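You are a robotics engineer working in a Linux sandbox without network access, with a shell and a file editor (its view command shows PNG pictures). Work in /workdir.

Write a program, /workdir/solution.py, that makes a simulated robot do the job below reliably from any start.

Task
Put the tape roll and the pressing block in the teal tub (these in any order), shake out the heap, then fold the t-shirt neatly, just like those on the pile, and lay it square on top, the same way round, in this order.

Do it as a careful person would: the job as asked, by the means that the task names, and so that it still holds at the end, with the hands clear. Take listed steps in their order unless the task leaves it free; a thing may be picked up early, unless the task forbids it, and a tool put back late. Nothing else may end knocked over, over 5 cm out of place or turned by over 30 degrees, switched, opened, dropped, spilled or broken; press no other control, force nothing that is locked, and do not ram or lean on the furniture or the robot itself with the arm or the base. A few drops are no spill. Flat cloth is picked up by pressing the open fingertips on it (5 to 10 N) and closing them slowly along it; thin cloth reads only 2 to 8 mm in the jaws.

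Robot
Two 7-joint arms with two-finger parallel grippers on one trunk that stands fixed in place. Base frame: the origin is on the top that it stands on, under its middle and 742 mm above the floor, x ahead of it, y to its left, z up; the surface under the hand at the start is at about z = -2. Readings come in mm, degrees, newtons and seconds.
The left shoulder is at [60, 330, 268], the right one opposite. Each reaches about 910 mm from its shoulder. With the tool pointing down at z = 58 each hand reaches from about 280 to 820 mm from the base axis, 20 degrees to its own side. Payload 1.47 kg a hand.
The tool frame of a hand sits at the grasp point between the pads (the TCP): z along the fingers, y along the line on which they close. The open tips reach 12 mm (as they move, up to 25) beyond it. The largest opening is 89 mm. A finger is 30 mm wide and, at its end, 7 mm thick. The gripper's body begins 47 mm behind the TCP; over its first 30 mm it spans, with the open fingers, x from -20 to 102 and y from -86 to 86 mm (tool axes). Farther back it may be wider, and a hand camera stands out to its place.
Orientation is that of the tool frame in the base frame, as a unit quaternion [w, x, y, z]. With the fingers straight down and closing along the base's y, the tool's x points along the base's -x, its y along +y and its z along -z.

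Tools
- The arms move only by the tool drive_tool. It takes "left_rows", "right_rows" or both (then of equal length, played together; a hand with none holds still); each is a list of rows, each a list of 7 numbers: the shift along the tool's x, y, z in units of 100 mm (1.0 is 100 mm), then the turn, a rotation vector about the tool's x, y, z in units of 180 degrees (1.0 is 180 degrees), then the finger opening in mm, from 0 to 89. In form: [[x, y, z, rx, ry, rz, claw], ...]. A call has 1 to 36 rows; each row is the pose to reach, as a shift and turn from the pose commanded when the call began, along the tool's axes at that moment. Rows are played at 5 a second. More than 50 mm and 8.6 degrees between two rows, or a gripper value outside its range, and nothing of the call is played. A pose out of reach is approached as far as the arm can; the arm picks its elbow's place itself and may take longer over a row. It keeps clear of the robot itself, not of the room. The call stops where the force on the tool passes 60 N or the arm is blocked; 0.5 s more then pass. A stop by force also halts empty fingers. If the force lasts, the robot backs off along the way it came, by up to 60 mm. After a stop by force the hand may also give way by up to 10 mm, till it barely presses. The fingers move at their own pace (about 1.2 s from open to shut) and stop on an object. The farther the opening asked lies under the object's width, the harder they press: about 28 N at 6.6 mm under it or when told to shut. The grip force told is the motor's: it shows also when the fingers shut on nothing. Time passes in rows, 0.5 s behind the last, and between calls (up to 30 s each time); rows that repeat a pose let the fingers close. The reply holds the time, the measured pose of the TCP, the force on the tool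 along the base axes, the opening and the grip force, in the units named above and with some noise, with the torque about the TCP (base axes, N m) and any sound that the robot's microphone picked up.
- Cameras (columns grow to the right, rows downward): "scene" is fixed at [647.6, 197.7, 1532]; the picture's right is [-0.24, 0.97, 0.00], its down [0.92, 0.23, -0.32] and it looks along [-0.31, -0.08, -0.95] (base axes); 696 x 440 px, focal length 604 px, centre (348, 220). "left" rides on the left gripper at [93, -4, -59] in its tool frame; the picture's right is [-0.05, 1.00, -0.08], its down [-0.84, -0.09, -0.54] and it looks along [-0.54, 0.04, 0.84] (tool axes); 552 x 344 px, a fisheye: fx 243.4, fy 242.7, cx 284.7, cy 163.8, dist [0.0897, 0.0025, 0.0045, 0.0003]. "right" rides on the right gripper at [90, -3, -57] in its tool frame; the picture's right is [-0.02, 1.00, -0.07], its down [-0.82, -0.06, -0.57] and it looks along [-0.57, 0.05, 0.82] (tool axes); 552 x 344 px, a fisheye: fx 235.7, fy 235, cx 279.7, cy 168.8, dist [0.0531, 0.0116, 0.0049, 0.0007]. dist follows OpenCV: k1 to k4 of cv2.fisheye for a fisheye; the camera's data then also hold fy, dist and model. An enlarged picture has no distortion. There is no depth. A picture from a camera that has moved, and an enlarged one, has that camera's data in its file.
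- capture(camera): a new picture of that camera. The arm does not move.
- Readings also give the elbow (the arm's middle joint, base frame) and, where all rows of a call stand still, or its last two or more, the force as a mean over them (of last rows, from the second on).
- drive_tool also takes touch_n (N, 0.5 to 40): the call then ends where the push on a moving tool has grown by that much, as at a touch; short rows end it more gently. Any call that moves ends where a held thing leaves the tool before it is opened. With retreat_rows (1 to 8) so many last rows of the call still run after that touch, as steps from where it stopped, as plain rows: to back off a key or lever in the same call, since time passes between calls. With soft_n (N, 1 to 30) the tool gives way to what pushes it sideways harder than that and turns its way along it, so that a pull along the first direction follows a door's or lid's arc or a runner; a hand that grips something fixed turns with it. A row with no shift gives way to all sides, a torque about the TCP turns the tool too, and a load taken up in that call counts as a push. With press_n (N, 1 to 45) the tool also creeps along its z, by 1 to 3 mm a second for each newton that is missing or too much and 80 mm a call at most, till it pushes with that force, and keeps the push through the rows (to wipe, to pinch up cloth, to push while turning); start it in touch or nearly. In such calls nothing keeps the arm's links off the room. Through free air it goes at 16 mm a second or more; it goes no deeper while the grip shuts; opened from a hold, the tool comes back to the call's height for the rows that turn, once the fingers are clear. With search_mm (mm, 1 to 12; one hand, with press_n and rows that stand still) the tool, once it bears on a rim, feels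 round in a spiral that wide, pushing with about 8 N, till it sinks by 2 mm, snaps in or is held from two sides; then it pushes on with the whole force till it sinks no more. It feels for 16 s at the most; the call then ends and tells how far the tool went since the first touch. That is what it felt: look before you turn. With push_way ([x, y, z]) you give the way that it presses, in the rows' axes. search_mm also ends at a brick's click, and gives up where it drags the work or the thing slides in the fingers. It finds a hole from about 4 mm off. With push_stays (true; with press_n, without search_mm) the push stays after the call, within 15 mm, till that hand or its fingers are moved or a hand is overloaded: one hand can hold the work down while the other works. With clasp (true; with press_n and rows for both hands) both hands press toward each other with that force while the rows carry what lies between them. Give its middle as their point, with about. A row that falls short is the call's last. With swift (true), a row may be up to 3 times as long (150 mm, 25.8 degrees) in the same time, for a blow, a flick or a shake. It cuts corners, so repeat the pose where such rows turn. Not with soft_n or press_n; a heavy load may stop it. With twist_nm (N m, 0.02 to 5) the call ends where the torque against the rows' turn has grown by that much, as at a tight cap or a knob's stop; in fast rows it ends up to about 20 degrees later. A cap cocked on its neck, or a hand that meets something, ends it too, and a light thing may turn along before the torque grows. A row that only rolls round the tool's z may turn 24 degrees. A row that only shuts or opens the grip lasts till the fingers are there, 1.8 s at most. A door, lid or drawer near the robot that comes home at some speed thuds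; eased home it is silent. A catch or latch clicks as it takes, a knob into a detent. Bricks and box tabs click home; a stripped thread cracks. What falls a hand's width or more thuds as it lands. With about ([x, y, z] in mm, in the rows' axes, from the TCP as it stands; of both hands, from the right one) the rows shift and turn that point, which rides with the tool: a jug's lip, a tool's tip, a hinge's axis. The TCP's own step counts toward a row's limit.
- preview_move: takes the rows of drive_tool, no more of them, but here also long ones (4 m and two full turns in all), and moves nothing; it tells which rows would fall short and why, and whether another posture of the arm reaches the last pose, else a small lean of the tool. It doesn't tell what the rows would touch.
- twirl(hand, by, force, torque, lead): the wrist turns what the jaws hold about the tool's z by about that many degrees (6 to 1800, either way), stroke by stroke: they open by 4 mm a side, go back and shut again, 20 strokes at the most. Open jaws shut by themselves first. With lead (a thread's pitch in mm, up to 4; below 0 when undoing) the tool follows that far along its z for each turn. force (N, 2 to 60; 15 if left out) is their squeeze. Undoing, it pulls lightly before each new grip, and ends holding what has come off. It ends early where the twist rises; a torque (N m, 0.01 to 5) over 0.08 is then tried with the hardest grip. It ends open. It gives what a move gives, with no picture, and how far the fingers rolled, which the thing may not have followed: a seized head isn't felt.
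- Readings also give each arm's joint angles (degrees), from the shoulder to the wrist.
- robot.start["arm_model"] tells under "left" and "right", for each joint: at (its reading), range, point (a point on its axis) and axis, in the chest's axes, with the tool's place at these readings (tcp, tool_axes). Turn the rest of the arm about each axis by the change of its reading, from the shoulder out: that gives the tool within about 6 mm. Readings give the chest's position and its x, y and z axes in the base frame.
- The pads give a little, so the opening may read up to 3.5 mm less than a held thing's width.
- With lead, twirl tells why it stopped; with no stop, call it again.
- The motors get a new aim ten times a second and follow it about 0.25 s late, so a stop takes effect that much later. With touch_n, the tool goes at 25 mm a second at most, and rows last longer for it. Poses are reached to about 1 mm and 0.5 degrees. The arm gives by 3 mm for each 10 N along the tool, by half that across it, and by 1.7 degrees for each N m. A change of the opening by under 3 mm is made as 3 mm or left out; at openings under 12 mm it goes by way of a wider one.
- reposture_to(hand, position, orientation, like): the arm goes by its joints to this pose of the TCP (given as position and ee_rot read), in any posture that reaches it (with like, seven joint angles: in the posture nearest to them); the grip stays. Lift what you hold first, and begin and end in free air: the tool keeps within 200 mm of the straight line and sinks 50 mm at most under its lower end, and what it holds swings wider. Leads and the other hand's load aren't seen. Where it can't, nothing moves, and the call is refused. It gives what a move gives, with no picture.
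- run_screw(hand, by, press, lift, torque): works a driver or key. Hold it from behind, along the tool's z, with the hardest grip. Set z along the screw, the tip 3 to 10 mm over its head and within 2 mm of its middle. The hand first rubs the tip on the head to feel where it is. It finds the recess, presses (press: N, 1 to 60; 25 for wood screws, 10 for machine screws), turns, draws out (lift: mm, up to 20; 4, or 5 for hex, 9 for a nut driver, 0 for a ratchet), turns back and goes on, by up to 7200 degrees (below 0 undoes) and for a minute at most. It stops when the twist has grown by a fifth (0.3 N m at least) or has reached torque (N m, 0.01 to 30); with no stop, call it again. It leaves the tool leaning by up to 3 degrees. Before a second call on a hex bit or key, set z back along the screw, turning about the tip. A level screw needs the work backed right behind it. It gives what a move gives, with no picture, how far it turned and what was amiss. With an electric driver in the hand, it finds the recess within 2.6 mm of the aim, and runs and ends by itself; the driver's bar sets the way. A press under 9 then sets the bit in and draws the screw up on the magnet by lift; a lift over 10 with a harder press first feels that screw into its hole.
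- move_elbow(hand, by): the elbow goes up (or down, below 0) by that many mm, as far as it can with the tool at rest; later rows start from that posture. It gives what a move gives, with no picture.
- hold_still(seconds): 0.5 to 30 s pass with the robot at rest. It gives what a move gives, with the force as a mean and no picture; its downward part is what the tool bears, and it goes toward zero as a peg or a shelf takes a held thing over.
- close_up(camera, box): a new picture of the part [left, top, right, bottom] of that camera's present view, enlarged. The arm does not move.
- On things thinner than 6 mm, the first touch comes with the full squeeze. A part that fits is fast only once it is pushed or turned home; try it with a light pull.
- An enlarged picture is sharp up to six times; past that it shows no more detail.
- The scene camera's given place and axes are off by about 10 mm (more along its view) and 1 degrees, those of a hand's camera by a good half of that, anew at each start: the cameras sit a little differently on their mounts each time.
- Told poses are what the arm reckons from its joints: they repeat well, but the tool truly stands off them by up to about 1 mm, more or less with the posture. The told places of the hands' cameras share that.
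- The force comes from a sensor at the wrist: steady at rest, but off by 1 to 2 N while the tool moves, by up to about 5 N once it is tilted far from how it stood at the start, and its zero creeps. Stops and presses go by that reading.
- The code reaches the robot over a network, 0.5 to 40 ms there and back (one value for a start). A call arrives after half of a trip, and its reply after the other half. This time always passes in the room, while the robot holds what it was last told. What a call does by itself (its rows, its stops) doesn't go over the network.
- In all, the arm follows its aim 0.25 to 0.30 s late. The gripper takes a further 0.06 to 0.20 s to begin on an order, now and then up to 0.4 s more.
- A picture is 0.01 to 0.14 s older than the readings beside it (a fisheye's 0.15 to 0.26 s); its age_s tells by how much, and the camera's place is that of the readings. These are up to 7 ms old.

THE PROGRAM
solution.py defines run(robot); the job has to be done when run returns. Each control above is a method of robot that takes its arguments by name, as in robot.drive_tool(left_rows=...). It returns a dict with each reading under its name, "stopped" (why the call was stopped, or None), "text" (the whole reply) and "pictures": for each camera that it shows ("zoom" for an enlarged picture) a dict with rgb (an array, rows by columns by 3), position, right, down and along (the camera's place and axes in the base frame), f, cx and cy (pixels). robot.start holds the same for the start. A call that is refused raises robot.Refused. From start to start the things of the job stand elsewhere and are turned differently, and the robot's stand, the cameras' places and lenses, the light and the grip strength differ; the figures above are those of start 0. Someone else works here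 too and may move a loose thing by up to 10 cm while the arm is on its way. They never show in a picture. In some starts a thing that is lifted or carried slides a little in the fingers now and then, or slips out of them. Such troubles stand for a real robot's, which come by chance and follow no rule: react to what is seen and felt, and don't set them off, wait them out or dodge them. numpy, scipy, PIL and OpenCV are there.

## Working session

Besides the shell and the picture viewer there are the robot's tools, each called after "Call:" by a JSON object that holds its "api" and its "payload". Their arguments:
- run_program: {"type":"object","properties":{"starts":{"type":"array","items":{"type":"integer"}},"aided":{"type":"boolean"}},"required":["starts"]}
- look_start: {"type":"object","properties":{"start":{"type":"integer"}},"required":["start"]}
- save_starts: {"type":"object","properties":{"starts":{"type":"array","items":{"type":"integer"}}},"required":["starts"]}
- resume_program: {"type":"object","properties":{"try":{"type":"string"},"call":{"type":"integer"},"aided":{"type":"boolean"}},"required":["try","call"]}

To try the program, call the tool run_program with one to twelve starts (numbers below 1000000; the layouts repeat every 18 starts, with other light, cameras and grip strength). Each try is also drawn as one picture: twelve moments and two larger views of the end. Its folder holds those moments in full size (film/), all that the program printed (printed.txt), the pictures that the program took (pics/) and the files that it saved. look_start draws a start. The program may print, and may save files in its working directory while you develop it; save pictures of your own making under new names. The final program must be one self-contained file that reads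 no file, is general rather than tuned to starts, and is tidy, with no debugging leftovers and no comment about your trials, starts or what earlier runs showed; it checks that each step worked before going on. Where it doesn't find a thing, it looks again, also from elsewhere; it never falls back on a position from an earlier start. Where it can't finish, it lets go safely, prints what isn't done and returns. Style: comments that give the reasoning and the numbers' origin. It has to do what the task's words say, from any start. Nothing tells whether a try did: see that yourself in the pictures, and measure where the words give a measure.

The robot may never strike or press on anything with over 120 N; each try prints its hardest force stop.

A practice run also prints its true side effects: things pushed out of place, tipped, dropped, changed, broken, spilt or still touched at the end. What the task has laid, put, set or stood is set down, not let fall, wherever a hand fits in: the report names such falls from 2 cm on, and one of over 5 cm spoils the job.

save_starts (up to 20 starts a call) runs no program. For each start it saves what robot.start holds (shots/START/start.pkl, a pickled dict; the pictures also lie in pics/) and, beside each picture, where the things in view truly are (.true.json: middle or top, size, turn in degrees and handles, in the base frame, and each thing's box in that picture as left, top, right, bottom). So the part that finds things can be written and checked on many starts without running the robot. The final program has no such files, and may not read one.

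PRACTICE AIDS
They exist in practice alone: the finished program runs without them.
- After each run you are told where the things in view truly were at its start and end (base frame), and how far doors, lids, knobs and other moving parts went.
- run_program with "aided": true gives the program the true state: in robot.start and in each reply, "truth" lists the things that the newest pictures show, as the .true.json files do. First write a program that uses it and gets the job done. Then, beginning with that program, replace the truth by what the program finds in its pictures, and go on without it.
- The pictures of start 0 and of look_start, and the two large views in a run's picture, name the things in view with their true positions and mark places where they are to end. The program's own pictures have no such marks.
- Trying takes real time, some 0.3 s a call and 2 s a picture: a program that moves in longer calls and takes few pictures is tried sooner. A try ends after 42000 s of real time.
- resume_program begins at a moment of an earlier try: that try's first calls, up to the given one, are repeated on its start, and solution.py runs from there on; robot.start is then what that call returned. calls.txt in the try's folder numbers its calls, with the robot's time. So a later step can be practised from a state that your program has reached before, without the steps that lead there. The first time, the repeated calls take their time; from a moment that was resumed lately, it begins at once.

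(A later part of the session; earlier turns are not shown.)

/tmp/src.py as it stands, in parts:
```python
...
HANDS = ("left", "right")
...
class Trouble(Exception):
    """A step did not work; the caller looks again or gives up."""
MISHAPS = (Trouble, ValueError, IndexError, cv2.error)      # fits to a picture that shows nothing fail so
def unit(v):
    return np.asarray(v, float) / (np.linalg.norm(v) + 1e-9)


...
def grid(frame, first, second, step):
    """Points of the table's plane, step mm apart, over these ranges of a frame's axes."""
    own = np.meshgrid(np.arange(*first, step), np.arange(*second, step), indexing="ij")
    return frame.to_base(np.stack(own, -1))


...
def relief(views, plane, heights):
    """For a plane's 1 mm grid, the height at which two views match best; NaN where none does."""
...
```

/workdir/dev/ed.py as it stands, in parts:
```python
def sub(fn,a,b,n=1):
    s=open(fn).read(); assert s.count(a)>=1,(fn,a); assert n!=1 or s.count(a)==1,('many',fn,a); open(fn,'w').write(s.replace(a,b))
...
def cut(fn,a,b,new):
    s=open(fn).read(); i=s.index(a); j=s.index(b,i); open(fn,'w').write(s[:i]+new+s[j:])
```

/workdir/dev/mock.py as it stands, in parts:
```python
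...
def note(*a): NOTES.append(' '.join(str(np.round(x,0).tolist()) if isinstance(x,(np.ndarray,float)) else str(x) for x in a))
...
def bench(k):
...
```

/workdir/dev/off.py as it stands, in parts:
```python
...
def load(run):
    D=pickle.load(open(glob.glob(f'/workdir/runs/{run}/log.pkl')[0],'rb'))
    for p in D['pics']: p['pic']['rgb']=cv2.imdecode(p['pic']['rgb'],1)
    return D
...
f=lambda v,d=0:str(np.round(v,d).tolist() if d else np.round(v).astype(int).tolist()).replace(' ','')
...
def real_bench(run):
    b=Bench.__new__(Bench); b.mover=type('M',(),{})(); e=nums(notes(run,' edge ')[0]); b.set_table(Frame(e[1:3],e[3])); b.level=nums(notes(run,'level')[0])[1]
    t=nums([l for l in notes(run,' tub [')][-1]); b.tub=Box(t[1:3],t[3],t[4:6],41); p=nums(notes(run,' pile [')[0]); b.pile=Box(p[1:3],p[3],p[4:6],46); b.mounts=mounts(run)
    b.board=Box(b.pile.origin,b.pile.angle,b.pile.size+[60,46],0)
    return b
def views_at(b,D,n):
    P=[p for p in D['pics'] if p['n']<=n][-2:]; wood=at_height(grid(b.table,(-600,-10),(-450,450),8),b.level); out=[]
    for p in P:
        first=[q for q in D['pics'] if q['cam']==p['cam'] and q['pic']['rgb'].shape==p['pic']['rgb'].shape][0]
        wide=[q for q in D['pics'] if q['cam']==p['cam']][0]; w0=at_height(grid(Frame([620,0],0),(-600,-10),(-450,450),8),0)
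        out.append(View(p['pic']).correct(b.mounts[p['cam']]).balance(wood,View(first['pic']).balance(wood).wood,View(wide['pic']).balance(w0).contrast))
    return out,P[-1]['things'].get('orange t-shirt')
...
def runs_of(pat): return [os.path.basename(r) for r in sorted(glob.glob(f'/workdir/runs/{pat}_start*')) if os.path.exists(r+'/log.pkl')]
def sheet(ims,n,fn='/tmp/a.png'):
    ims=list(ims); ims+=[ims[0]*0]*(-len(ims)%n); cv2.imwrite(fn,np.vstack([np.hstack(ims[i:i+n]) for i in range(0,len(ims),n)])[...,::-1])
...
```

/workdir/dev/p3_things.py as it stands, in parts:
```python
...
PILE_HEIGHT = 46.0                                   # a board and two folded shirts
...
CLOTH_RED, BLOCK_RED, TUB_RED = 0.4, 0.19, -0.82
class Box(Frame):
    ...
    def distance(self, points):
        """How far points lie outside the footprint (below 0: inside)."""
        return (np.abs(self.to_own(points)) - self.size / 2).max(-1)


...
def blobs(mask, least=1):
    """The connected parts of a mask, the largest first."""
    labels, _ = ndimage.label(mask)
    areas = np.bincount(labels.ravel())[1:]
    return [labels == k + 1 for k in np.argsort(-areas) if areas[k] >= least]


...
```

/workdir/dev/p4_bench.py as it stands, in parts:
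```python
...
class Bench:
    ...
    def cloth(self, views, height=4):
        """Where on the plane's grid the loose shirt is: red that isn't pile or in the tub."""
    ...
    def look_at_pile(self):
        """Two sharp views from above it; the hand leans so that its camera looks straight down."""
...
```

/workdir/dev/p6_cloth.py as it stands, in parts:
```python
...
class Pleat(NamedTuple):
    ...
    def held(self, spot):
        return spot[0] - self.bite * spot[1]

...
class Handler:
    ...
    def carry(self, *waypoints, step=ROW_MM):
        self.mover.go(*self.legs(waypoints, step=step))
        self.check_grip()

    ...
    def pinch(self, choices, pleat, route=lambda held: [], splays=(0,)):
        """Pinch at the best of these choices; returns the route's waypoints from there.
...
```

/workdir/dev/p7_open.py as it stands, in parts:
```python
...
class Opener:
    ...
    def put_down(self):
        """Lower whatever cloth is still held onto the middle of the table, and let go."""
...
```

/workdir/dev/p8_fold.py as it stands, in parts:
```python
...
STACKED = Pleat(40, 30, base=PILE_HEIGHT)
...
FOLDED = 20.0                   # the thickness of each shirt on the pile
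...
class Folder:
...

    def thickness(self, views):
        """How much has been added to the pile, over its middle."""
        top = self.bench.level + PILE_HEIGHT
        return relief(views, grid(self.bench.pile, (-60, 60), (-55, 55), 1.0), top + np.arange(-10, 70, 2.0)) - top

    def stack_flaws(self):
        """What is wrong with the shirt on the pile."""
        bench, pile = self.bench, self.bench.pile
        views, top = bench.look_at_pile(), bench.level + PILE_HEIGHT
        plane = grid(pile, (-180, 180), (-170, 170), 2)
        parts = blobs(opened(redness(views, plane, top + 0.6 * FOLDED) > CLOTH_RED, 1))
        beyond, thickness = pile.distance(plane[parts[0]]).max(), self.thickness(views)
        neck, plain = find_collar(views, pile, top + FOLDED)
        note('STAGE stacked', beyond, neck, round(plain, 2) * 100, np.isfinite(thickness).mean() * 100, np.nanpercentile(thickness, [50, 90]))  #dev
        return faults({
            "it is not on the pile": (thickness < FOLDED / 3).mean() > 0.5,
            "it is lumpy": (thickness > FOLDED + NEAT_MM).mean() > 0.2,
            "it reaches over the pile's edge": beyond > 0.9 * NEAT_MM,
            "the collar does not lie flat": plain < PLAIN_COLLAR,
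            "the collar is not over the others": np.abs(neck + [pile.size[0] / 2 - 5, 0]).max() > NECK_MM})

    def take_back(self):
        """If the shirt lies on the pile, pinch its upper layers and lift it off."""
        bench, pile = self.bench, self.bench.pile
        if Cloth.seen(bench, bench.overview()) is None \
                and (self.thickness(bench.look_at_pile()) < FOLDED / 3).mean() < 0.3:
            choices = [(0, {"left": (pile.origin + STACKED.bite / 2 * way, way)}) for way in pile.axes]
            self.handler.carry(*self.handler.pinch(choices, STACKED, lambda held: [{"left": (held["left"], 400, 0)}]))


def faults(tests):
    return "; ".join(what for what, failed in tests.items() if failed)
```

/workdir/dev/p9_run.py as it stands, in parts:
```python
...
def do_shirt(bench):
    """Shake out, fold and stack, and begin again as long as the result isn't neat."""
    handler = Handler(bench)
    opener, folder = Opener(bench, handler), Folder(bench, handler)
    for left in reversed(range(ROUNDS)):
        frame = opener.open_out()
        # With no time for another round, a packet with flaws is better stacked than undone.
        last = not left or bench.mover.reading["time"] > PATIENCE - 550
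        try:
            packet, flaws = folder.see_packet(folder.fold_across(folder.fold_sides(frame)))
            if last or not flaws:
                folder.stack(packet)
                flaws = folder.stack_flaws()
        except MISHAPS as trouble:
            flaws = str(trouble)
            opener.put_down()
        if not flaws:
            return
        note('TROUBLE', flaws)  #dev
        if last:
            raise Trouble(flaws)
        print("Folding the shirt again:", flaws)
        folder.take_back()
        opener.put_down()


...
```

View /tmp/a.png

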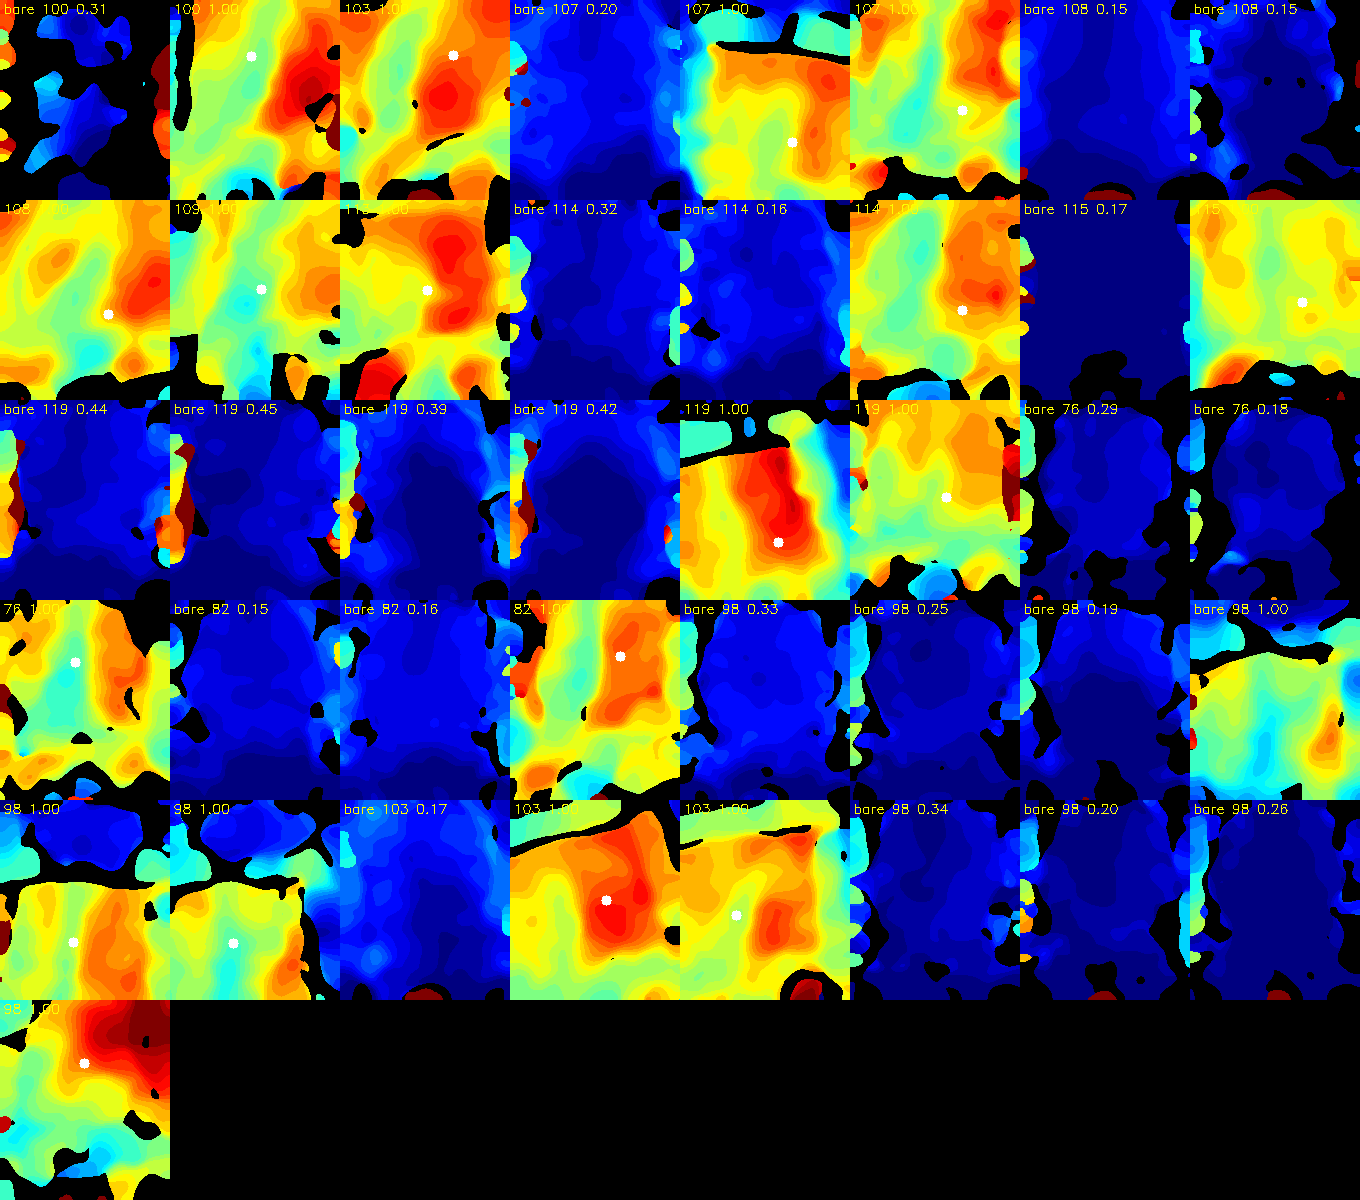

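```bash
cd /workdir/dev; grep -B14 -A8 "back wall too close at \[array(\[317" ../runs/022_start109/log.txt | grep -v option | cut -c1-170; cat ed.py; cat mk.sh; sed -n 130,374p p1_motion.py
```

```text
  #263 538.5|3565 drive<pinch l[206,78,62]F0,0,0 w6.0 r[367,-48,33]F-1,-1,0 w42.5   T 377,-21,1 321,29,12 203,72,17 379,-47,3 n283,69,-1 o0.24 h60
  #264 540.8|3602 drive<pinch l[206,78,62]F0,0,0 w6.0 r[350,-40,26]F1,-2,6 w2.5   T 365,-24,3 321,29,13 203,72,17 353,-37,0 n283,69,-1 o0.22 h60
* #264 pinch {'right': 2.5}
  #265 544.6|3656 drive<carry l[458,58,393]F0,-1,0 w6.0 r[462,-203,388]F-1,-1,0 w2.5   T 470,-185,365 473,15,190 452,36,329 465,-203,359 n468,-7,203 o0.2 h391
  #266 546.9|3687 drive<stretch l[457,91,393]F0,-1,0 w6.0 r[464,-236,388]F-1,0,0 w2.5 stopped in row 9 (left hand): the force on the tool changed by as much as was asked;
* #266 stretch 326.8 1.2
  #267 548.0|3706 drive<stretch l[457,96,394]F0,-2,0 w6.0 r[463,-241,388]F-1,1,0 w2.5 stopped in row 3 (left hand): the force on the tool changed by as much as was asked;
* #267 stretch 336.3 2.9
  #268 550.4|3736 drive<shake l[457,88,393]F0,-1,-1 w6.0 r[463,-233,388]F-1,0,0 w2.5   T 469,-215,364 488,35,187 462,62,329 465,-232,359 n459,-15,215 o0.17 h391
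  #269 554.8|3792 drive<carry l[348,79,181]F0,-1,-1 w6.0 r[356,-228,183]F-1,-1,0 w2.5   T 362,-210,159 406,26,10 352,55,114 358,-228,153 n358,-17,4 o0.18 h179
* #271 cloth 7584 0
* #271 lowest [290.3, -504.0] [-312.0, -427.6]
  #272 555.8|3808 drive<carry l[318,65,108]F0,0,0 w6.0 r[325,-216,111]F-1,-1,0 w2.5   T 331,-198,87 405,24,10 313,46,35 327,-216,82 n356,-16,-1 o0.21 h106
  #273 557.4|3827 drive<let_go l[318,65,108]F0,0,0 w6.0 r[325,-216,111]F-1,-1,1 w54.5   T 339,-218,3 405,24,10 314,46,35 332,-235,-1 n356,-16,-1 o0.23 h106
* #273 TROUBLE back wall too close at [array([317.,  65., 110., 260.]), array([ 306., -415.,  183., -260.])]
  #274 559.2|3848 drive<put_down l[318,65,108]F0,0,0 w6.0 r[325,-216,111]F-1,-1,0 w88.5   T 339,-218,3 405,24,10 314,46,35 332,-235,-1 n356,-16,-1 o0.23 h106
  #275 561.7|3875 drive<reach l[318,65,108]F0,0,0 w6.0 r[440,-190,254]F0,-1,0 w88.5   T 339,-218,3 405,24,10 314,46,35 332,-235,-1 n356,-16,-1 o0.23 h106
  #276 564.1|3900 drive<travel l[318,65,108]F0,0,0 w6.0 r[419,-340,253]F-1,-1,0 w88.5   T 339,-218,3 405,24,10 314,46,35 332,-235,-1 n356,-16,-1 o0.23 h106
  #277 568.8|3954 drive<carry l[392,-74,91]F0,0,0 w6.0 r[419,-340,253]F-1,-1,0 w88.5   T 363,-102,0 415,-7,-1 359,-72,45 346,-111,-2 n341,-35,-1 o0.14 h89
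  #278 571.2|3977 drive<release l[407,-75,141]F0,1,0 w37.5 r[419,-340,253]F-1,-1,1 w88.5   T 363,-102,0 415,-7,-1 358,-69,48 346,-111,-2 n341,-35,-1 o0.14 h91
  #279 574.2|3984 drive<reach l[440,190,253]F0,0,0 w37.5 r[439,-191,254]F-1,-1,0 w88.5   T 363,-102,0 415,-7,-1 358,-69,48 346,-111,-2 n341,-35,-1 o0.14 h91
  #280 580.0|3988 take_posture<travel l[440,190,255]F1,0,0 w37.5 r[439,-191,254]F-1,-1,0 w88.5   T 363,-102,0 415,-7,-1 358,-69,48 346,-111,-2 n341,-35,-1 o0.14 h91
  #281 585.5|3991 take_posture<travel l[440,190,255]F0,0,0 w37.5 r[439,-191,254]F0,-1,0 w88.5   T 363,-102,0 415,-7,-1 358,-69,48 346,-111,-2 n341,-35,-1 o0.14 h91
def sub(fn,a,b,n=1):
    s=open(fn).read(); assert s.count(a)>=1,(fn,a); assert n!=1 or s.count(a)==1,('many',fn,a); open(fn,'w').write(s.replace(a,b))
def between(fn,a,b,new):
    s=open(fn).read(); i=s.index(a); j=s.index(b,i+1) if b else len(s); open(fn,'w').write(s[:i]+new+s[j:])
def cut(fn,a,b,new):
    s=open(fn).read(); i=s.index(a); j=s.index(b,i); open(fn,'w').write(s[:i]+new+s[j:])
#!/bin/bash
cd /workdir/dev; ./build.sh ${E:-e11.py}; (timeout 560 python3 t_mock.py $1 > /tmp/o1 2>&1 & timeout 560 python3 t_mock.py $2 >/tmp/o2 2>&1; wait); cat /tmp/o1 /tmp/o2 | cut -c1-400
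        for hand in HANDS:
            self.settle(hand, self.state[hand])

    def width(self, hand):
        return self.reading[hand + "_gripper_width"]

    def force(self, hand):
        return np.array(self.reading[hand + "_contact_force"])

    def place(self, hand):
        return np.array(self.reading[hand + "_position"], float)

    def turn(self, hand):
        return Rotation.from_quat(np.roll(self.reading[hand + "_ee_rot"], -1))

    def joints(self, hand):
        return np.radians(self.reading[hand + "_joint angles"])

    def tips(self, hand):
        """Where the fingertips have been told to be."""
        return self.state[hand][:3] + tool_rotation(self.state[hand]).apply([0, 0, TIP])

    def lean_at(self, hand, tips):
        arm = self.arms[hand]
        return arm.lean(tips, self.back_wall.to_own(arm.points[0])[0] - ELBOW_RADIUS - 30)

    def tips_to(self, hand, xy, z, yaw=None, grip=None, tilt=0.0):
        """The goal that brings the fingertips there, leaning by what the arm needs, plus tilt."""
        lean = self.lean_at(hand, at_height(xy, z)) + tilt
        tcp = at_height(xy, z) - tool_rotation(np.r_[np.zeros(4), lean]).apply([0, 0, TIP])
        return to(tcp[:2], tcp[2], yaw, lean, grip)

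    def nearest_yaw(self, hand, xy, yaw):
        """The yaw, kept within the last joint's range: the camera can't pass the shoulder's side."""
        middle = heading(xy[:2] - self.arms[hand].points[0][:2]) + SIDE[hand] * 180
        return float(np.clip(yaw, middle - 165, middle + 165))

    def home(self, hand, yaw):
        """A state high up on the hand's own side, where it can turn freely."""
        xy = np.array([self.back_wall.origin[0] + 630, SIDE[hand] * 190])
        return self.tips_to(hand, xy, 230, self.nearest_yaw(hand, xy, yaw), self.state[hand][6])

    def reach(self, goals):
        """Take the hands to their goals: together, in turn, or after a step aside."""
        objections = []
        for ahead, outward, up in ((0, 0, 0), (0, 70, 0), (70, 0, 0), (0, 40, 70), (0, 140, 30), (-70, 0, 0)):
            detour = {h: self.tips_to(h, self.tips(h) + [ahead, SIDE[h] * outward, 0], max(self.tips(h)[2] + up, CLEAR))
                      for h in goals if ahead or outward or self.tips(h)[2] < CLEAR - 15}
            for way in ways(goals):
                legs = [part for leg in way for part in ({h: detour[h] for h in leg if h in detour}, leg) if part]
                objections.append(self.objection(legs))
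                if not objections[-1]:
                    self.go(*legs, PAUSE)
                    return
        raise Trouble(objections[0])

    def go_home(self, hands):
        self.reach({h: self.home(h, self.state[h][3]) for h in hands})

    def travel(self, goals):
        """Take empty hands anywhere; wide turns are made at home, by the joints."""
        if all(abs(goals[h][3] - self.state[h][3]) < 100 and self.tips(h)[2] > CLEAR - 15 for h in goals) \
                and not self.objection([goals]):
            self.go(goals, PAUSE)
            return
        self.go_home(goals)
        for hand in goals:
            self.take_posture(hand, self.home(hand, goals[hand][3]))
        self.reach(goals)

    def settle(self, hand, wanted):
        """Note the commanded state: the wanted one if it was reached, else the measured one."""
        state = wanted.copy()
        if np.linalg.norm(self.place(hand) - wanted[:3]) > 2.5:
            state[:3] = self.place(hand)
        turn = self.turn(hand)
        if np.degrees((turn * tool_rotation(wanted).inv()).magnitude()) > 1.0:
            fingers = turn.apply([0, 0, 1.0])
            state[4:6] = unit(fingers[:2]) * np.degrees(np.arccos(np.clip(-fingers[2], -1, 1)))
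            state[3] -= (tool_rotation(state).inv() * turn).as_rotvec(degrees=True)[2]
        self.state[hand] = state

    def lay_out(self, now, legs, stride=1):
        """Cut legs into rows.

        A leg maps hands to goals, and may give "step" (mm a row), "rows" (their
        least number) and "ease" (the opening changes along the leg, not at once).
        """
        rows = []
        for leg in legs:
            end = {h: np.where(np.isnan(leg[h]), now[h], leg[h]) if h in leg else now[h]
                   for h in HANDS}
            count, too_long = leg.get("rows", 1), 2.0
            while too_long > 1:
                lines = {h: self.line(h, now[h], end[h], count) for h in HANDS}
                steps = np.diff(list(lines.values()), axis=1)
                too_long = max(
                    np.linalg.norm(steps[..., :3], axis=2).max() / leg.get("step", ROW_MM * stride),
                    np.linalg.norm(steps[..., 3:6], axis=2).max() / (ROW_DEGREES * stride))
                count = max(count + 1, int(count * too_long))
            if not leg.get("ease"):
                for hand in HANDS:
                    lines[hand][:, 6] = end[hand][6]
            rows += [dict(zip(HANDS, row)) for row in zip(lines["left"][1:], lines["right"][1:])]
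            now = end
        return rows

    def line(self, hand, start, end, count):
        """States along a straight line; on a long one the hand leans as each place needs."""
        line = np.linspace(start, end, count + 1)
        if np.linalg.norm(end[:3] - start[:3]) > 110:
            needed = np.array([self.lean_at(hand, state[:3] - [0, 0, TIP]) for state in line])
            line[:, 4:6] += needed - np.linspace(needed[0], needed[-1], count + 1)
        return line

    def objection(self, legs, start=(), drifting=False, margin=0.0):
        """Why these legs can't be driven safely, or None; start has hands that begin elsewhere.

        Unless they are left drifting, the elbows are taken to stand upright as each leg begins.
        """
        now = {**self.state, **dict(start)}
        joints = {h: self.arms[h].posture(start[h]) if h in start else self.joints(h) for h in HANDS}
        before = self.clearances(joints, now)
        for leg in legs:
            moving = [h for h in HANDS if h in leg]
            if not drifting:
                joints.update({h: self.arms[h].posture(now[h]) for h in moving})
            for now in self.lay_out(now, [leg]):
                for hand in moving:
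                    joints[hand] = self.arms[hand].follow(joints[hand], now[hand])
                    tcp, tool, _, _ = self.arms[hand].forward(joints[hand])
                    askew = np.abs(tool - tool_rotation(now[hand]).as_matrix()).max()
                    if np.linalg.norm(tcp - now[hand][:3]) > 4 or askew > 0.02:
                        return f"the {hand} arm can't reach {now[hand][:4].round()}"
                for what, air in self.clearances(joints, now).items():
                    if air < min(margin, before[what] - 3):    # leaving a tight place is fine
                        return f"{what} too close at {[now[h][:4].round() for h in HANDS]}"
        return None

    def glance(self, legs):
        """A quick objection to these legs, from their ends alone."""
        now = self.state
        for leg in legs:
            now = {h: np.where(np.isnan(leg[h]), now[h], leg[h]) if h in leg else now[h] for h in HANDS}
            if any(abs(self.nearest_yaw(h, now[h], now[h][3]) - now[h][3]) > 1 for h in HANDS if h in leg):
                return "a wrist can't turn that far"
            (left, radii), (right, _) = (hand_spheres(now[h][:3], tool_rotation(now[h]).as_matrix(), now[h][6])
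                                         for h in HANDS)
            for what, air in self.air_round(left, right, radii).items():
                if air < 2:
                    return f"{what} too close at {[now[h][:4].round() for h in HANDS]}"
        return None

    def air_round(self, left, right, radii):
        """The room that both arms' spheres leave to each other and to all else."""
        gaps = np.linalg.norm(left[:, None] - right, axis=2) - radii[:, None] - radii
        both, radii = np.vstack([left, right]), np.tile(radii, 2)
        # The post between the shoulders: a round foot, a plate on that and a thin pole.
        off_axis = np.hypot(both[:, 0], both[:, 1])
        things = {"post's foot": (off_axis - 56, 65), "post": (off_axis - 15, np.inf),
                  "post's plate": (np.linalg.norm(np.maximum(np.abs(both[:, :2]) - [74, 29], 0), axis=1), 115),
                  **{name: (box.distance(both), top) for name, (box, top) in self.obstacles.items()}}
        air = {"arms": gaps.min()}
        for name, (outside, top) in things.items():
            air[name] = (np.hypot(np.maximum(outside, 0), np.maximum(both[:, 2] - top, 0)) - radii).min()
        return air

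    def clearances(self, joints, row):
        (left, radii), (right, _) = (self.arms[h].spheres(joints[h], row[h][6]) for h in HANDS)
        own = min((np.linalg.norm(arm[:8, None] - arm[-3:], axis=2) - radii[:8, None] - 68).min()
                  for arm in (left, right))
        return {**self.air_round(left, right, radii), "own base": own,
                "back wall": self.back_wall.to_own([left, right])[..., 0].min() - ELBOW_RADIUS,
                "side wall": SIDE_WALL_Y - (self.back_wall.to_own(left)[:, 1] + radii).max() - 15}

    def go(self, *legs, **options):
        """Drive the legs.  Returns whether a touch that was asked for ended them."""
        if not self.objection(legs, drifting=True):
            return self.drive(legs, **options)
        objection = self.objection(legs)
        if objection:
            raise Trouble(objection)
        for leg in legs:
            if self.objection([leg], drifting=True):
                for hand in set(leg) & set(HANDS):
                    self.raise_elbow(hand)
            if self.drive([leg], **options):
                return True
        return False

    def raise_elbow(self, hand):
        arm = self.arms[hand]
        upright, now = (arm.forward(joints)[2][3] for joints in (arm.posture(self.state[hand]), self.joints(hand)))
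        if np.linalg.norm(upright - now) > 15:
            try:
                self.reading = self.robot.move_elbow(hand=hand, by=max(upright[2] - now[2], 10.0))
                note('plan elbow', hand, now, upright, self.reading.get(hand + '_elbow'))  #dev
            except self.robot.Refused as refusal:
                raise Trouble(f"the elbow can't be raised: {refusal}")

    def drive(self, legs, **options):
        hands = [h for h in HANDS if any(h in leg for leg in legs)] or HANDS
        rows = self.lay_out(self.state, legs, 3 if options.get("swift") else 1)
        for first in range(0, len(rows), CALL_ROWS):
            part = rows[first:first + CALL_ROWS]
            try:
                self.reading = self.robot.drive_tool(
                    **{h + "_rows": [self.tool_row(h, row[h]) for row in part] for h in hands},
                    **options)
            except self.robot.Refused as refusal:
                raise Trouble(f"move refused: {refusal}")
            for hand in hands:
                self.settle(hand, part[-1][hand])
            stopped = self.reading["stopped"]
            if stopped and "touch_n" in options and "force on the tool" in stopped:
                return True
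            if stopped:
                raise Trouble(stopped)
            short = max(np.linalg.norm(self.place(h) - part[-1][h][:3]) for h in hands)
            if short > 20 and "press_n" not in options:
                raise Trouble(f"a move fell short by {short:.0f} mm")
        return False

    def tool_row(self, hand, state):
        back = tool_rotation(self.state[hand]).inv()
        shift = back.apply(state[:3] - self.state[hand][:3]) / 100
        turn = (back * tool_rotation(state)).as_rotvec() / np.pi
        return [float(v) for v in (*shift, *turn, np.clip(state[6], 0, OPEN))]

    def take_posture(self, hand, state):
        """Go to state by the joints.  Along rows the elbow drifts, and would end up in a wall."""
        joints = self.arms[hand].posture(state)
        try:
            self.reading = self.robot.reposture_to(
                hand=hand, position=state[:3].tolist(), like=np.degrees(joints).tolist(),
                orientation=np.roll(tool_rotation(state).as_quat(), 1).tolist())
        except self.robot.Refused:
            note('posture refused')  #dev
            self.go({hand: state})
            return
        self.settle(hand, np.r_[state[:6], self.state[hand][6]])
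        if self.reading["stopped"]:
            raise Trouble(self.reading["stopped"])
```

```bash
cd /workdir/dev; python3 - <<'E'
from off import *
run='022_start109'; D=load(run); b=real_bench(run); V,_=views_at(b,D,271)
print(b.tub.origin,b.tub.size,b.tub.angle)
m=b.cloth(V); print([(int(x.sum()*4),f(b.plane[x].mean(0))) for x in blobs(m,100)])
ims=[]
for v in V:
    im=v.rgb.astype(np.uint8).copy(); r=v.red>CLOTH_RED; e=r&~ndimage.binary_erosion(r); im[e]=(0,255,0); ims.append(im)
sheet(ims,2)
E
grep -h "lowest" ../runs/02[0-2]_*/log.txt | awk '{gsub(/[\[\],]/,""); if ($7>200||$7<-200) print}' | head
```

```text
[ 482.1 -368.7] [187.6 144. ] -1.5
[(7656, '[263,-446]'), (5868, '[366,32]'), (3836, '[231,332]'), (516, '[316,-84]')]
  #90 172.5|463 take_posture<take_lowest l434340246F000 w88.9 r395-119533F00-1 w6.4   T 351-173250 421-91124 451-149160 361-124493 n434-183380 o0.12 h529
  #106 199.2|1128 take_posture<take_lowest l392-72530F000 w3.5 r434-340246F000 w54.3   T 429-100251 394-75524 367-55187 370-1741 n383-16798 o0.15 h534
  #262 579.6|5719 take_posture<take_lowest l434340246F000 w88.9 r394-118533F00-1 w5.9   T 423-192193 461-52181 386-118292 436-183453 n377-106471 o0.11 h531
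  #276 607.3|6410 take_posture<take_lowest l393-71529F00-1 w3.3 r434-340246F100 w55.2   T 464-127266 397-73518 488-75195 381-13431 n46151113 o0.14 h525
  #391 871.8|9222 take_posture<take_lowest l394-73533F000 w5.9 r434-340246F00-1 w88.9   T 313-165299 368-97482 419-57419 376-121209 n371-130453 o0.12 h529
  #403 896.4|9854 take_posture<take_lowest l434340246F000 w55.2 r393-118532F00-1 w2.9   T 319-67184 334-7120 419-8739 401-127510 n423-162262 o0.13 h526
    self.take_lowest(OTHERfirst 250)
  File "solution.py" line 1551 in take_lowest
  #110 224.1|486 take_posture<take_lowest l362-77536F-10-1 w4.3 r402-340251F000 w88.7   T 399-146243 321-82104 360-33147 370-119475 n429-58361 o0.11 h526
  #124 248.4|1099 take_posture<take_lowest l402340251F000 w54.2 r363-124537F100 w3.7   T 424-180239 363-123519 351-99185 431-11124 n288-7288 o0.13 h528
```

View /tmp/a.png

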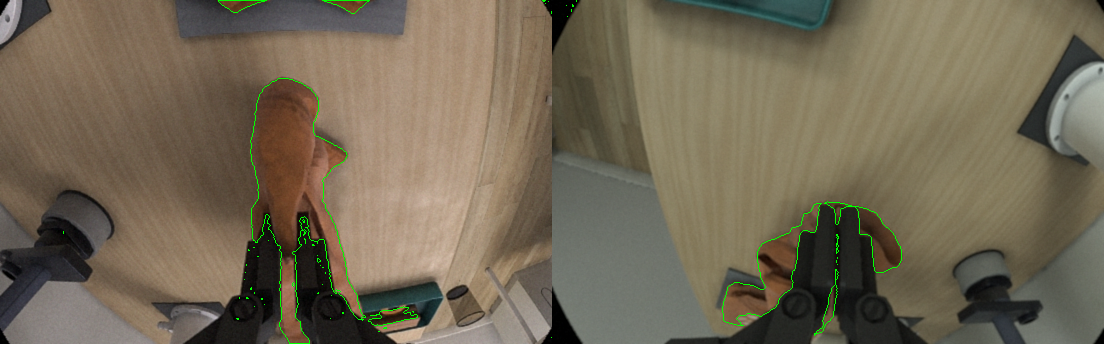

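```bash
cd /workdir/dev; mkdir -p old/b022; cp p*.py old/b022/; python3 - <<'E'
from ed import *
cut('p8_fold.py','    def thickness(self, views):','    def stack_flaws','''    def thickness(self, views, plane):
        """How much has been added to the pile, on a 1 mm grid."""
        top = self.bench.level + PILE_HEIGHT
        return relief(views, plane, top + np.arange(-10, 70, 2.0)) - top

''')
sub('p8_fold.py','''        beyond, thickness = pile.distance(plane[parts[0]]).max(), self.thickness(views)
''','''        beyond = pile.distance(plane[parts[0]]).max()
        thickness = self.thickness(views, grid(pile, (-60, 60), (-55, 55), 1.0))
''')
sub('p8_fold.py','pile.size[0] / 2 - 5, 0]','pile.size[0] / 2 - 16, 0]')
cut('p8_fold.py','    def take_back(self):','def faults','''    def take_back(self):
        """If the shirt lies on the pile, even in part, lift it off by its upper layers; returns whether it did."""
        pile = self.bench.pile
        plane = grid(pile, (-100, 100), (-85, 85), 1.0)
        thickness = self.thickness(self.bench.look_at_pile(), plane)
        # The covered share of a patch as large as the jaws; where the views don't match, it counts half.
        cover = ndimage.gaussian_filter(np.where(np.isnan(thickness), 0.5, thickness > FOLDED / 2), 20, mode="constant")
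        note('cover', cover.max() * 100)  #dev
        if cover.max() < 0.7:
            return False
        middle = plane[np.unravel_index(cover.argmax(), cover.shape)]
        choices = [(0, {"left": (middle + STACKED.bite / 2 * way, way)}) for way in (*pile.axes, *-pile.axes)]
        self.handler.carry(*self.handler.pinch(choices, STACKED, lambda held: [{"left": (held["left"], 400, 0)}]))
        return True


''')
sub('p9_run.py','''        folder.take_back()
        opener.put_down()
''','''        clear_pile(opener, folder)


def clear_pile(opener, folder):
    """Bring the shirt back to the table, if it has gone onto the pile."""
    for _ in range(4):
        try:
            if not folder.take_back():
                return
        except MISHAPS as trouble:
            print("Trying again to take the shirt off the pile:", trouble)
        opener.put_down()
    raise Trouble("the shirt lies badly on the pile and can't be taken off")
''')
E
cat t_mock.py | head -90; cat mks.py; cat e12.py
```

```text
import mock
from mock import *
import traceback
RealCloth=Cloth
def poly_cloth(b,P):
    own=(b.table.to_own(P)-[-570,-560])/2; m=np.zeros(b.plane.shape[:2],np.uint8); cv2.fillPoly(m,[own[:,::-1].round().astype(np.int32)],1)
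    b.cloth=lambda *a:m>0
    return RealCloth(b,None)
def circle(c,r): return c+r*towards(np.arange(0,360,20)).T
def rect(F,x0,x1,w): return F.to_base([[x0,w/2],[x1,w/2],[x1,-w/2],[x0,-w/2]])
ONLY=os.environ.get('ONLY')
for k in map(int,sys.argv[1:]):
    t0=time.time(); NOTES.clear(); b=bench(k); hd=Handler(b); op=Opener(b,hd); op.measure_room(); fo=Folder(b,hd); rng=np.random.default_rng(k); Q=[]
    mock.Cloth=lambda *a:poly_cloth(b,Q.pop(0))
    G,P,O=op.gap,op.place,shirt_outline(); dp=np.array(eval(os.environ.get('DP','0,0,0')),float); P=Frame(P.origin+dp[:2],P.angle+dp[2])
    def step(name,fn):
        if ONLY and name not in ONLY: return
        try: b.overview(); fn()
        except Trouble as e:
            print('  TROUBLE',name,(NOTES[-1] if 'NOWAY' in NOTES[-1] else str(e)).replace(' too close at','').replace(', ',',').replace('(','').replace(')','').replace('array','').replace('.','').replace('  ',' '),*[f.name for f in traceback.extract_tb(e.__traceback__)][3:])
            if os.environ.get('OPT'): print(*[n.replace('array','').replace('.','').replace(' ','') for n in NOTES if n.startswith('option')][:],sep='\n')
            try: op.put_down()
            except Trouble as e: print('  PUT DOWN',e)
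    Q[:]=[circle(G.to_base([-150,0])+rng.normal(0,20,2),50),circle(G.to_base([-110,0])+rng.normal(0,10,2),50)]+[circle(G.to_base([-100,80*(-1)**k]),50)]*2+[rect(G,-250,-40,312)]
    hd.stretch0=hd.stretch
    step('shake',lambda:op.shake_out(poly_cloth(b,circle(b.table.to_base([-260,-50]),110))))
    step('flat',lambda:op.lay_flat(poly_cloth(b,G.to_base([[-40,156],[-40,-156],[-200,-156],[-300,0],[-200,156]])).hem()))
    step('over',lambda:op.turn_over(poly_cloth(b,P.to_base(O)).hem()))
    A=Frame(G.to_base([-190,0]),G.angle-90); e=max(-130,70-op.gap_width/2)-26
    step('again',lambda:op.lay_flat((Frame(A.to_base([e,0]),A.angle),312)))
    Q[:]=[P.to_base(O),P.to_base(np.minimum(O,[999,88])),P.to_base(np.clip(O,[0,-88],[999,88]))]
    step('sides',lambda:fo.fold_sides(P))
    over=b.table.to_own(P.to_base([[430,75],[430,-75]]))[:,0].max()
    w=float(os.environ.get('W',178))/2; Q[:]=[P.to_base(np.clip(O,[0,-w],[999,w])),*[P.to_base(np.clip(O,[0,-w],[415-over,w]))]*int(over>8),rect(Frame(P.to_base([220-P.origin[0],8]),P.angle),0,210,184)]
    step('cross',lambda:fo.fold_across(P))
    P=Frame(P.to_base([np.clip(232-P.origin[0],0,130),0]),P.angle); b.pile=Box(b.pile.origin,float(os.environ.get('H',b.pile.angle)),b.pile.size,46)
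    W=float(os.environ.get('W',178)); sl=hd.slide; G2=[]
    hd.slide=lambda a,g,p:(G2.append(g),sl(a,g,p)); fo.see_packet=lambda a:(b.overview(),(G2[-1],''))[1]
    step('stack',lambda:fo.stack(Box(P.to_base([105,0]),P.angle,(210,W),0)))
    mock.Cloth.seen=lambda *a:None; fo.thickness=lambda v:np.array([30.])
    step('back',lambda:(fo.take_back(),op.put_down()))
    ob=[n for n in NOTES if n.startswith('obj')]
    print(k,f'cpu {time.time()-t0:.0f} t {b.robot.t:.0f} cloth {b.robot.tc:.0f}',op.place.origin,P.angle,len(ob),' '.join(n[5:].split(' [')[0].replace("'left': ",'').replace("'right': ",'').replace(' ','') for n in NOTES if n.startswith('plan')),flush=True)
import sys,re
for l in list(open('/tmp/o1'))+list(open('/tmp/o2')):
    print(l.strip()[:250] if not re.match(r'\d+ cpu',l) else l.split()[0]+' '+' '.join(w for w in l.split() if re.match(r'(\d{3}|[6-9]\d)\{.*,|share|swivel',w))[-40:],end=' | ')
import random
LIMIT=1500
def run(robot):
    rnd=random.Random(str(robot.start['right_position'])+'b'); bench=Bench(robot); bench.get_ready(); st=Stower(bench); sd=Stower.set_down; done=set()
    def set_down(s,entry,place,yaw,height):
        if height not in done:
            done.add(height); a=s.mover.tips('right')[:2]; y0=s.mover.state['right'][3]; d=rnd.uniform(-45,50) if height>5 else rnd.uniform(-25,35)
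            k=np.linspace(0,1,101); k=k[np.abs(bench.tub.distance(a+k[:,None]*(entry-a))-d).argmin()]
            s.mover.go(s.move(a+k*(entry-a),height+CARRY,y0+k*(yaw-y0),step=30)); s.mover.go({'right':to(grip=75)}); s.mover.go(s.move(s.mover.tips('right'),130)); s.mover.go({'right':to(grip=0)})
            bench.look('right'); t=robot.things['pressing block' if height>5 else 'tape roll']; note('DROPPED',round(d),bench.tub.to_own(t['centre']),t['foot_top_z'],t['tilt'])
            raise Trouble('test')
        return sd(s,entry,place,yaw,height)
    Stower.set_down=set_down
    try: st.stow_both()
    finally:
        for n in ('pressing block','tape roll'): t=robot.things[n]; note('END',bench.tub.to_own(t['centre']),t['foot_top_z'],t['tilt'])
```

```bash
cd /workdir/dev; python3 - <<'E'
from off import *
for run in runs_of('022'):
    D=pickle.load(open(f'/workdir/runs/{run}/log.pkl','rb')); b=real_bench(run); out=[]
    for key in ('stack','fold_across','fold_side','lay_flat'):
        j=[j for j,c in enumerate(D['calls']) if c[0]=='drive_tool' and c[1][1:3]==['release',key]][0]; r=D['calls'][j][3]; r0=[c[3] for c in D['calls'][:j] if c[0]=='drive_tool'][-1]; o=[]
        for h in HANDS:
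            Rr=Rotation.from_quat(np.roll(r[h+'_ee_rot'],-1)); d=unit((np.array(r[h+'_position'])-r0[h+'_position'])[:2]); y=Rr.apply([0,1,0]); y*=np.sign(y[:2]@d)
            o.append(f"{np.degrees(np.arcsin(Rr.apply([0,0,1])[:2]@unit(y[:2]))):.0f}/{y[2]*r[h+'_gripper_width']/2:.0f}")
        out.append(key[-5:]+' '+' '.join(o))
    print(run[9:],*out)
E
grep -n "dips" old/b0*/p6_cloth.py | cut -c1-200
```

```text
100 stack 7/4 -0/-0 cross -0/-0 -0/-0 _side 0/0 -0/-0 _flat -0/-0 7/2
103 stack 1/1 0/0 cross 0/0 -0/-0 _side 0/0 -0/-0 _flat 1/0 2/0
107 stack 0/-0 -0/-0 cross -0/-0 -0/-0 _side 0/0 0/0 _flat 3/1 2/0
108 stack 0/0 -0/-0 cross 0/-0 -0/-0 _side 0/0 -0/-0 _flat 2/0 4/1
109 stack -0/-0 -0/-0 cross -0/-0 0/0 _side 0/0 0/0 _flat -0/-0 3/1
113 stack -2/-1 -3/-2 cross -0/-0 -0/-0 _side 0/0 -0/-0 _flat -0/-0 5/1
114 stack -0/-0 0/0 cross -0/-0 -0/-0 _side 0/0 0/0 _flat -0/-0 3/1
115 stack 14/7 0/0 cross 0/-0 -0/-0 _side 0/0 0/0 _flat 1/0 5/1
119 stack -0/-0 -0/-0 cross 0/0 0/0 _side 0/0 -0/-0 _flat 0/0 6/1
76 stack 9/5 0/0 cross -0/-0 -0/-0 _side 0/0 0/0 _flat 1/0 6/2
82 stack 8/4 -0/-0 cross 0/-0 -0/-0 _side 0/0 -0/-0 _flat 0/0 7/2
98 stack -0/-0 0/0 cross -0/-0 0/0 _side 0/0 -0/-0 _flat 0/0 4/1
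old/b022/p6_cloth.py:206:                    goal[2] -= opening / 2 * min(np.radians(goal[4:6] @ jaws), 0)       # a lean dips the inner finger
```

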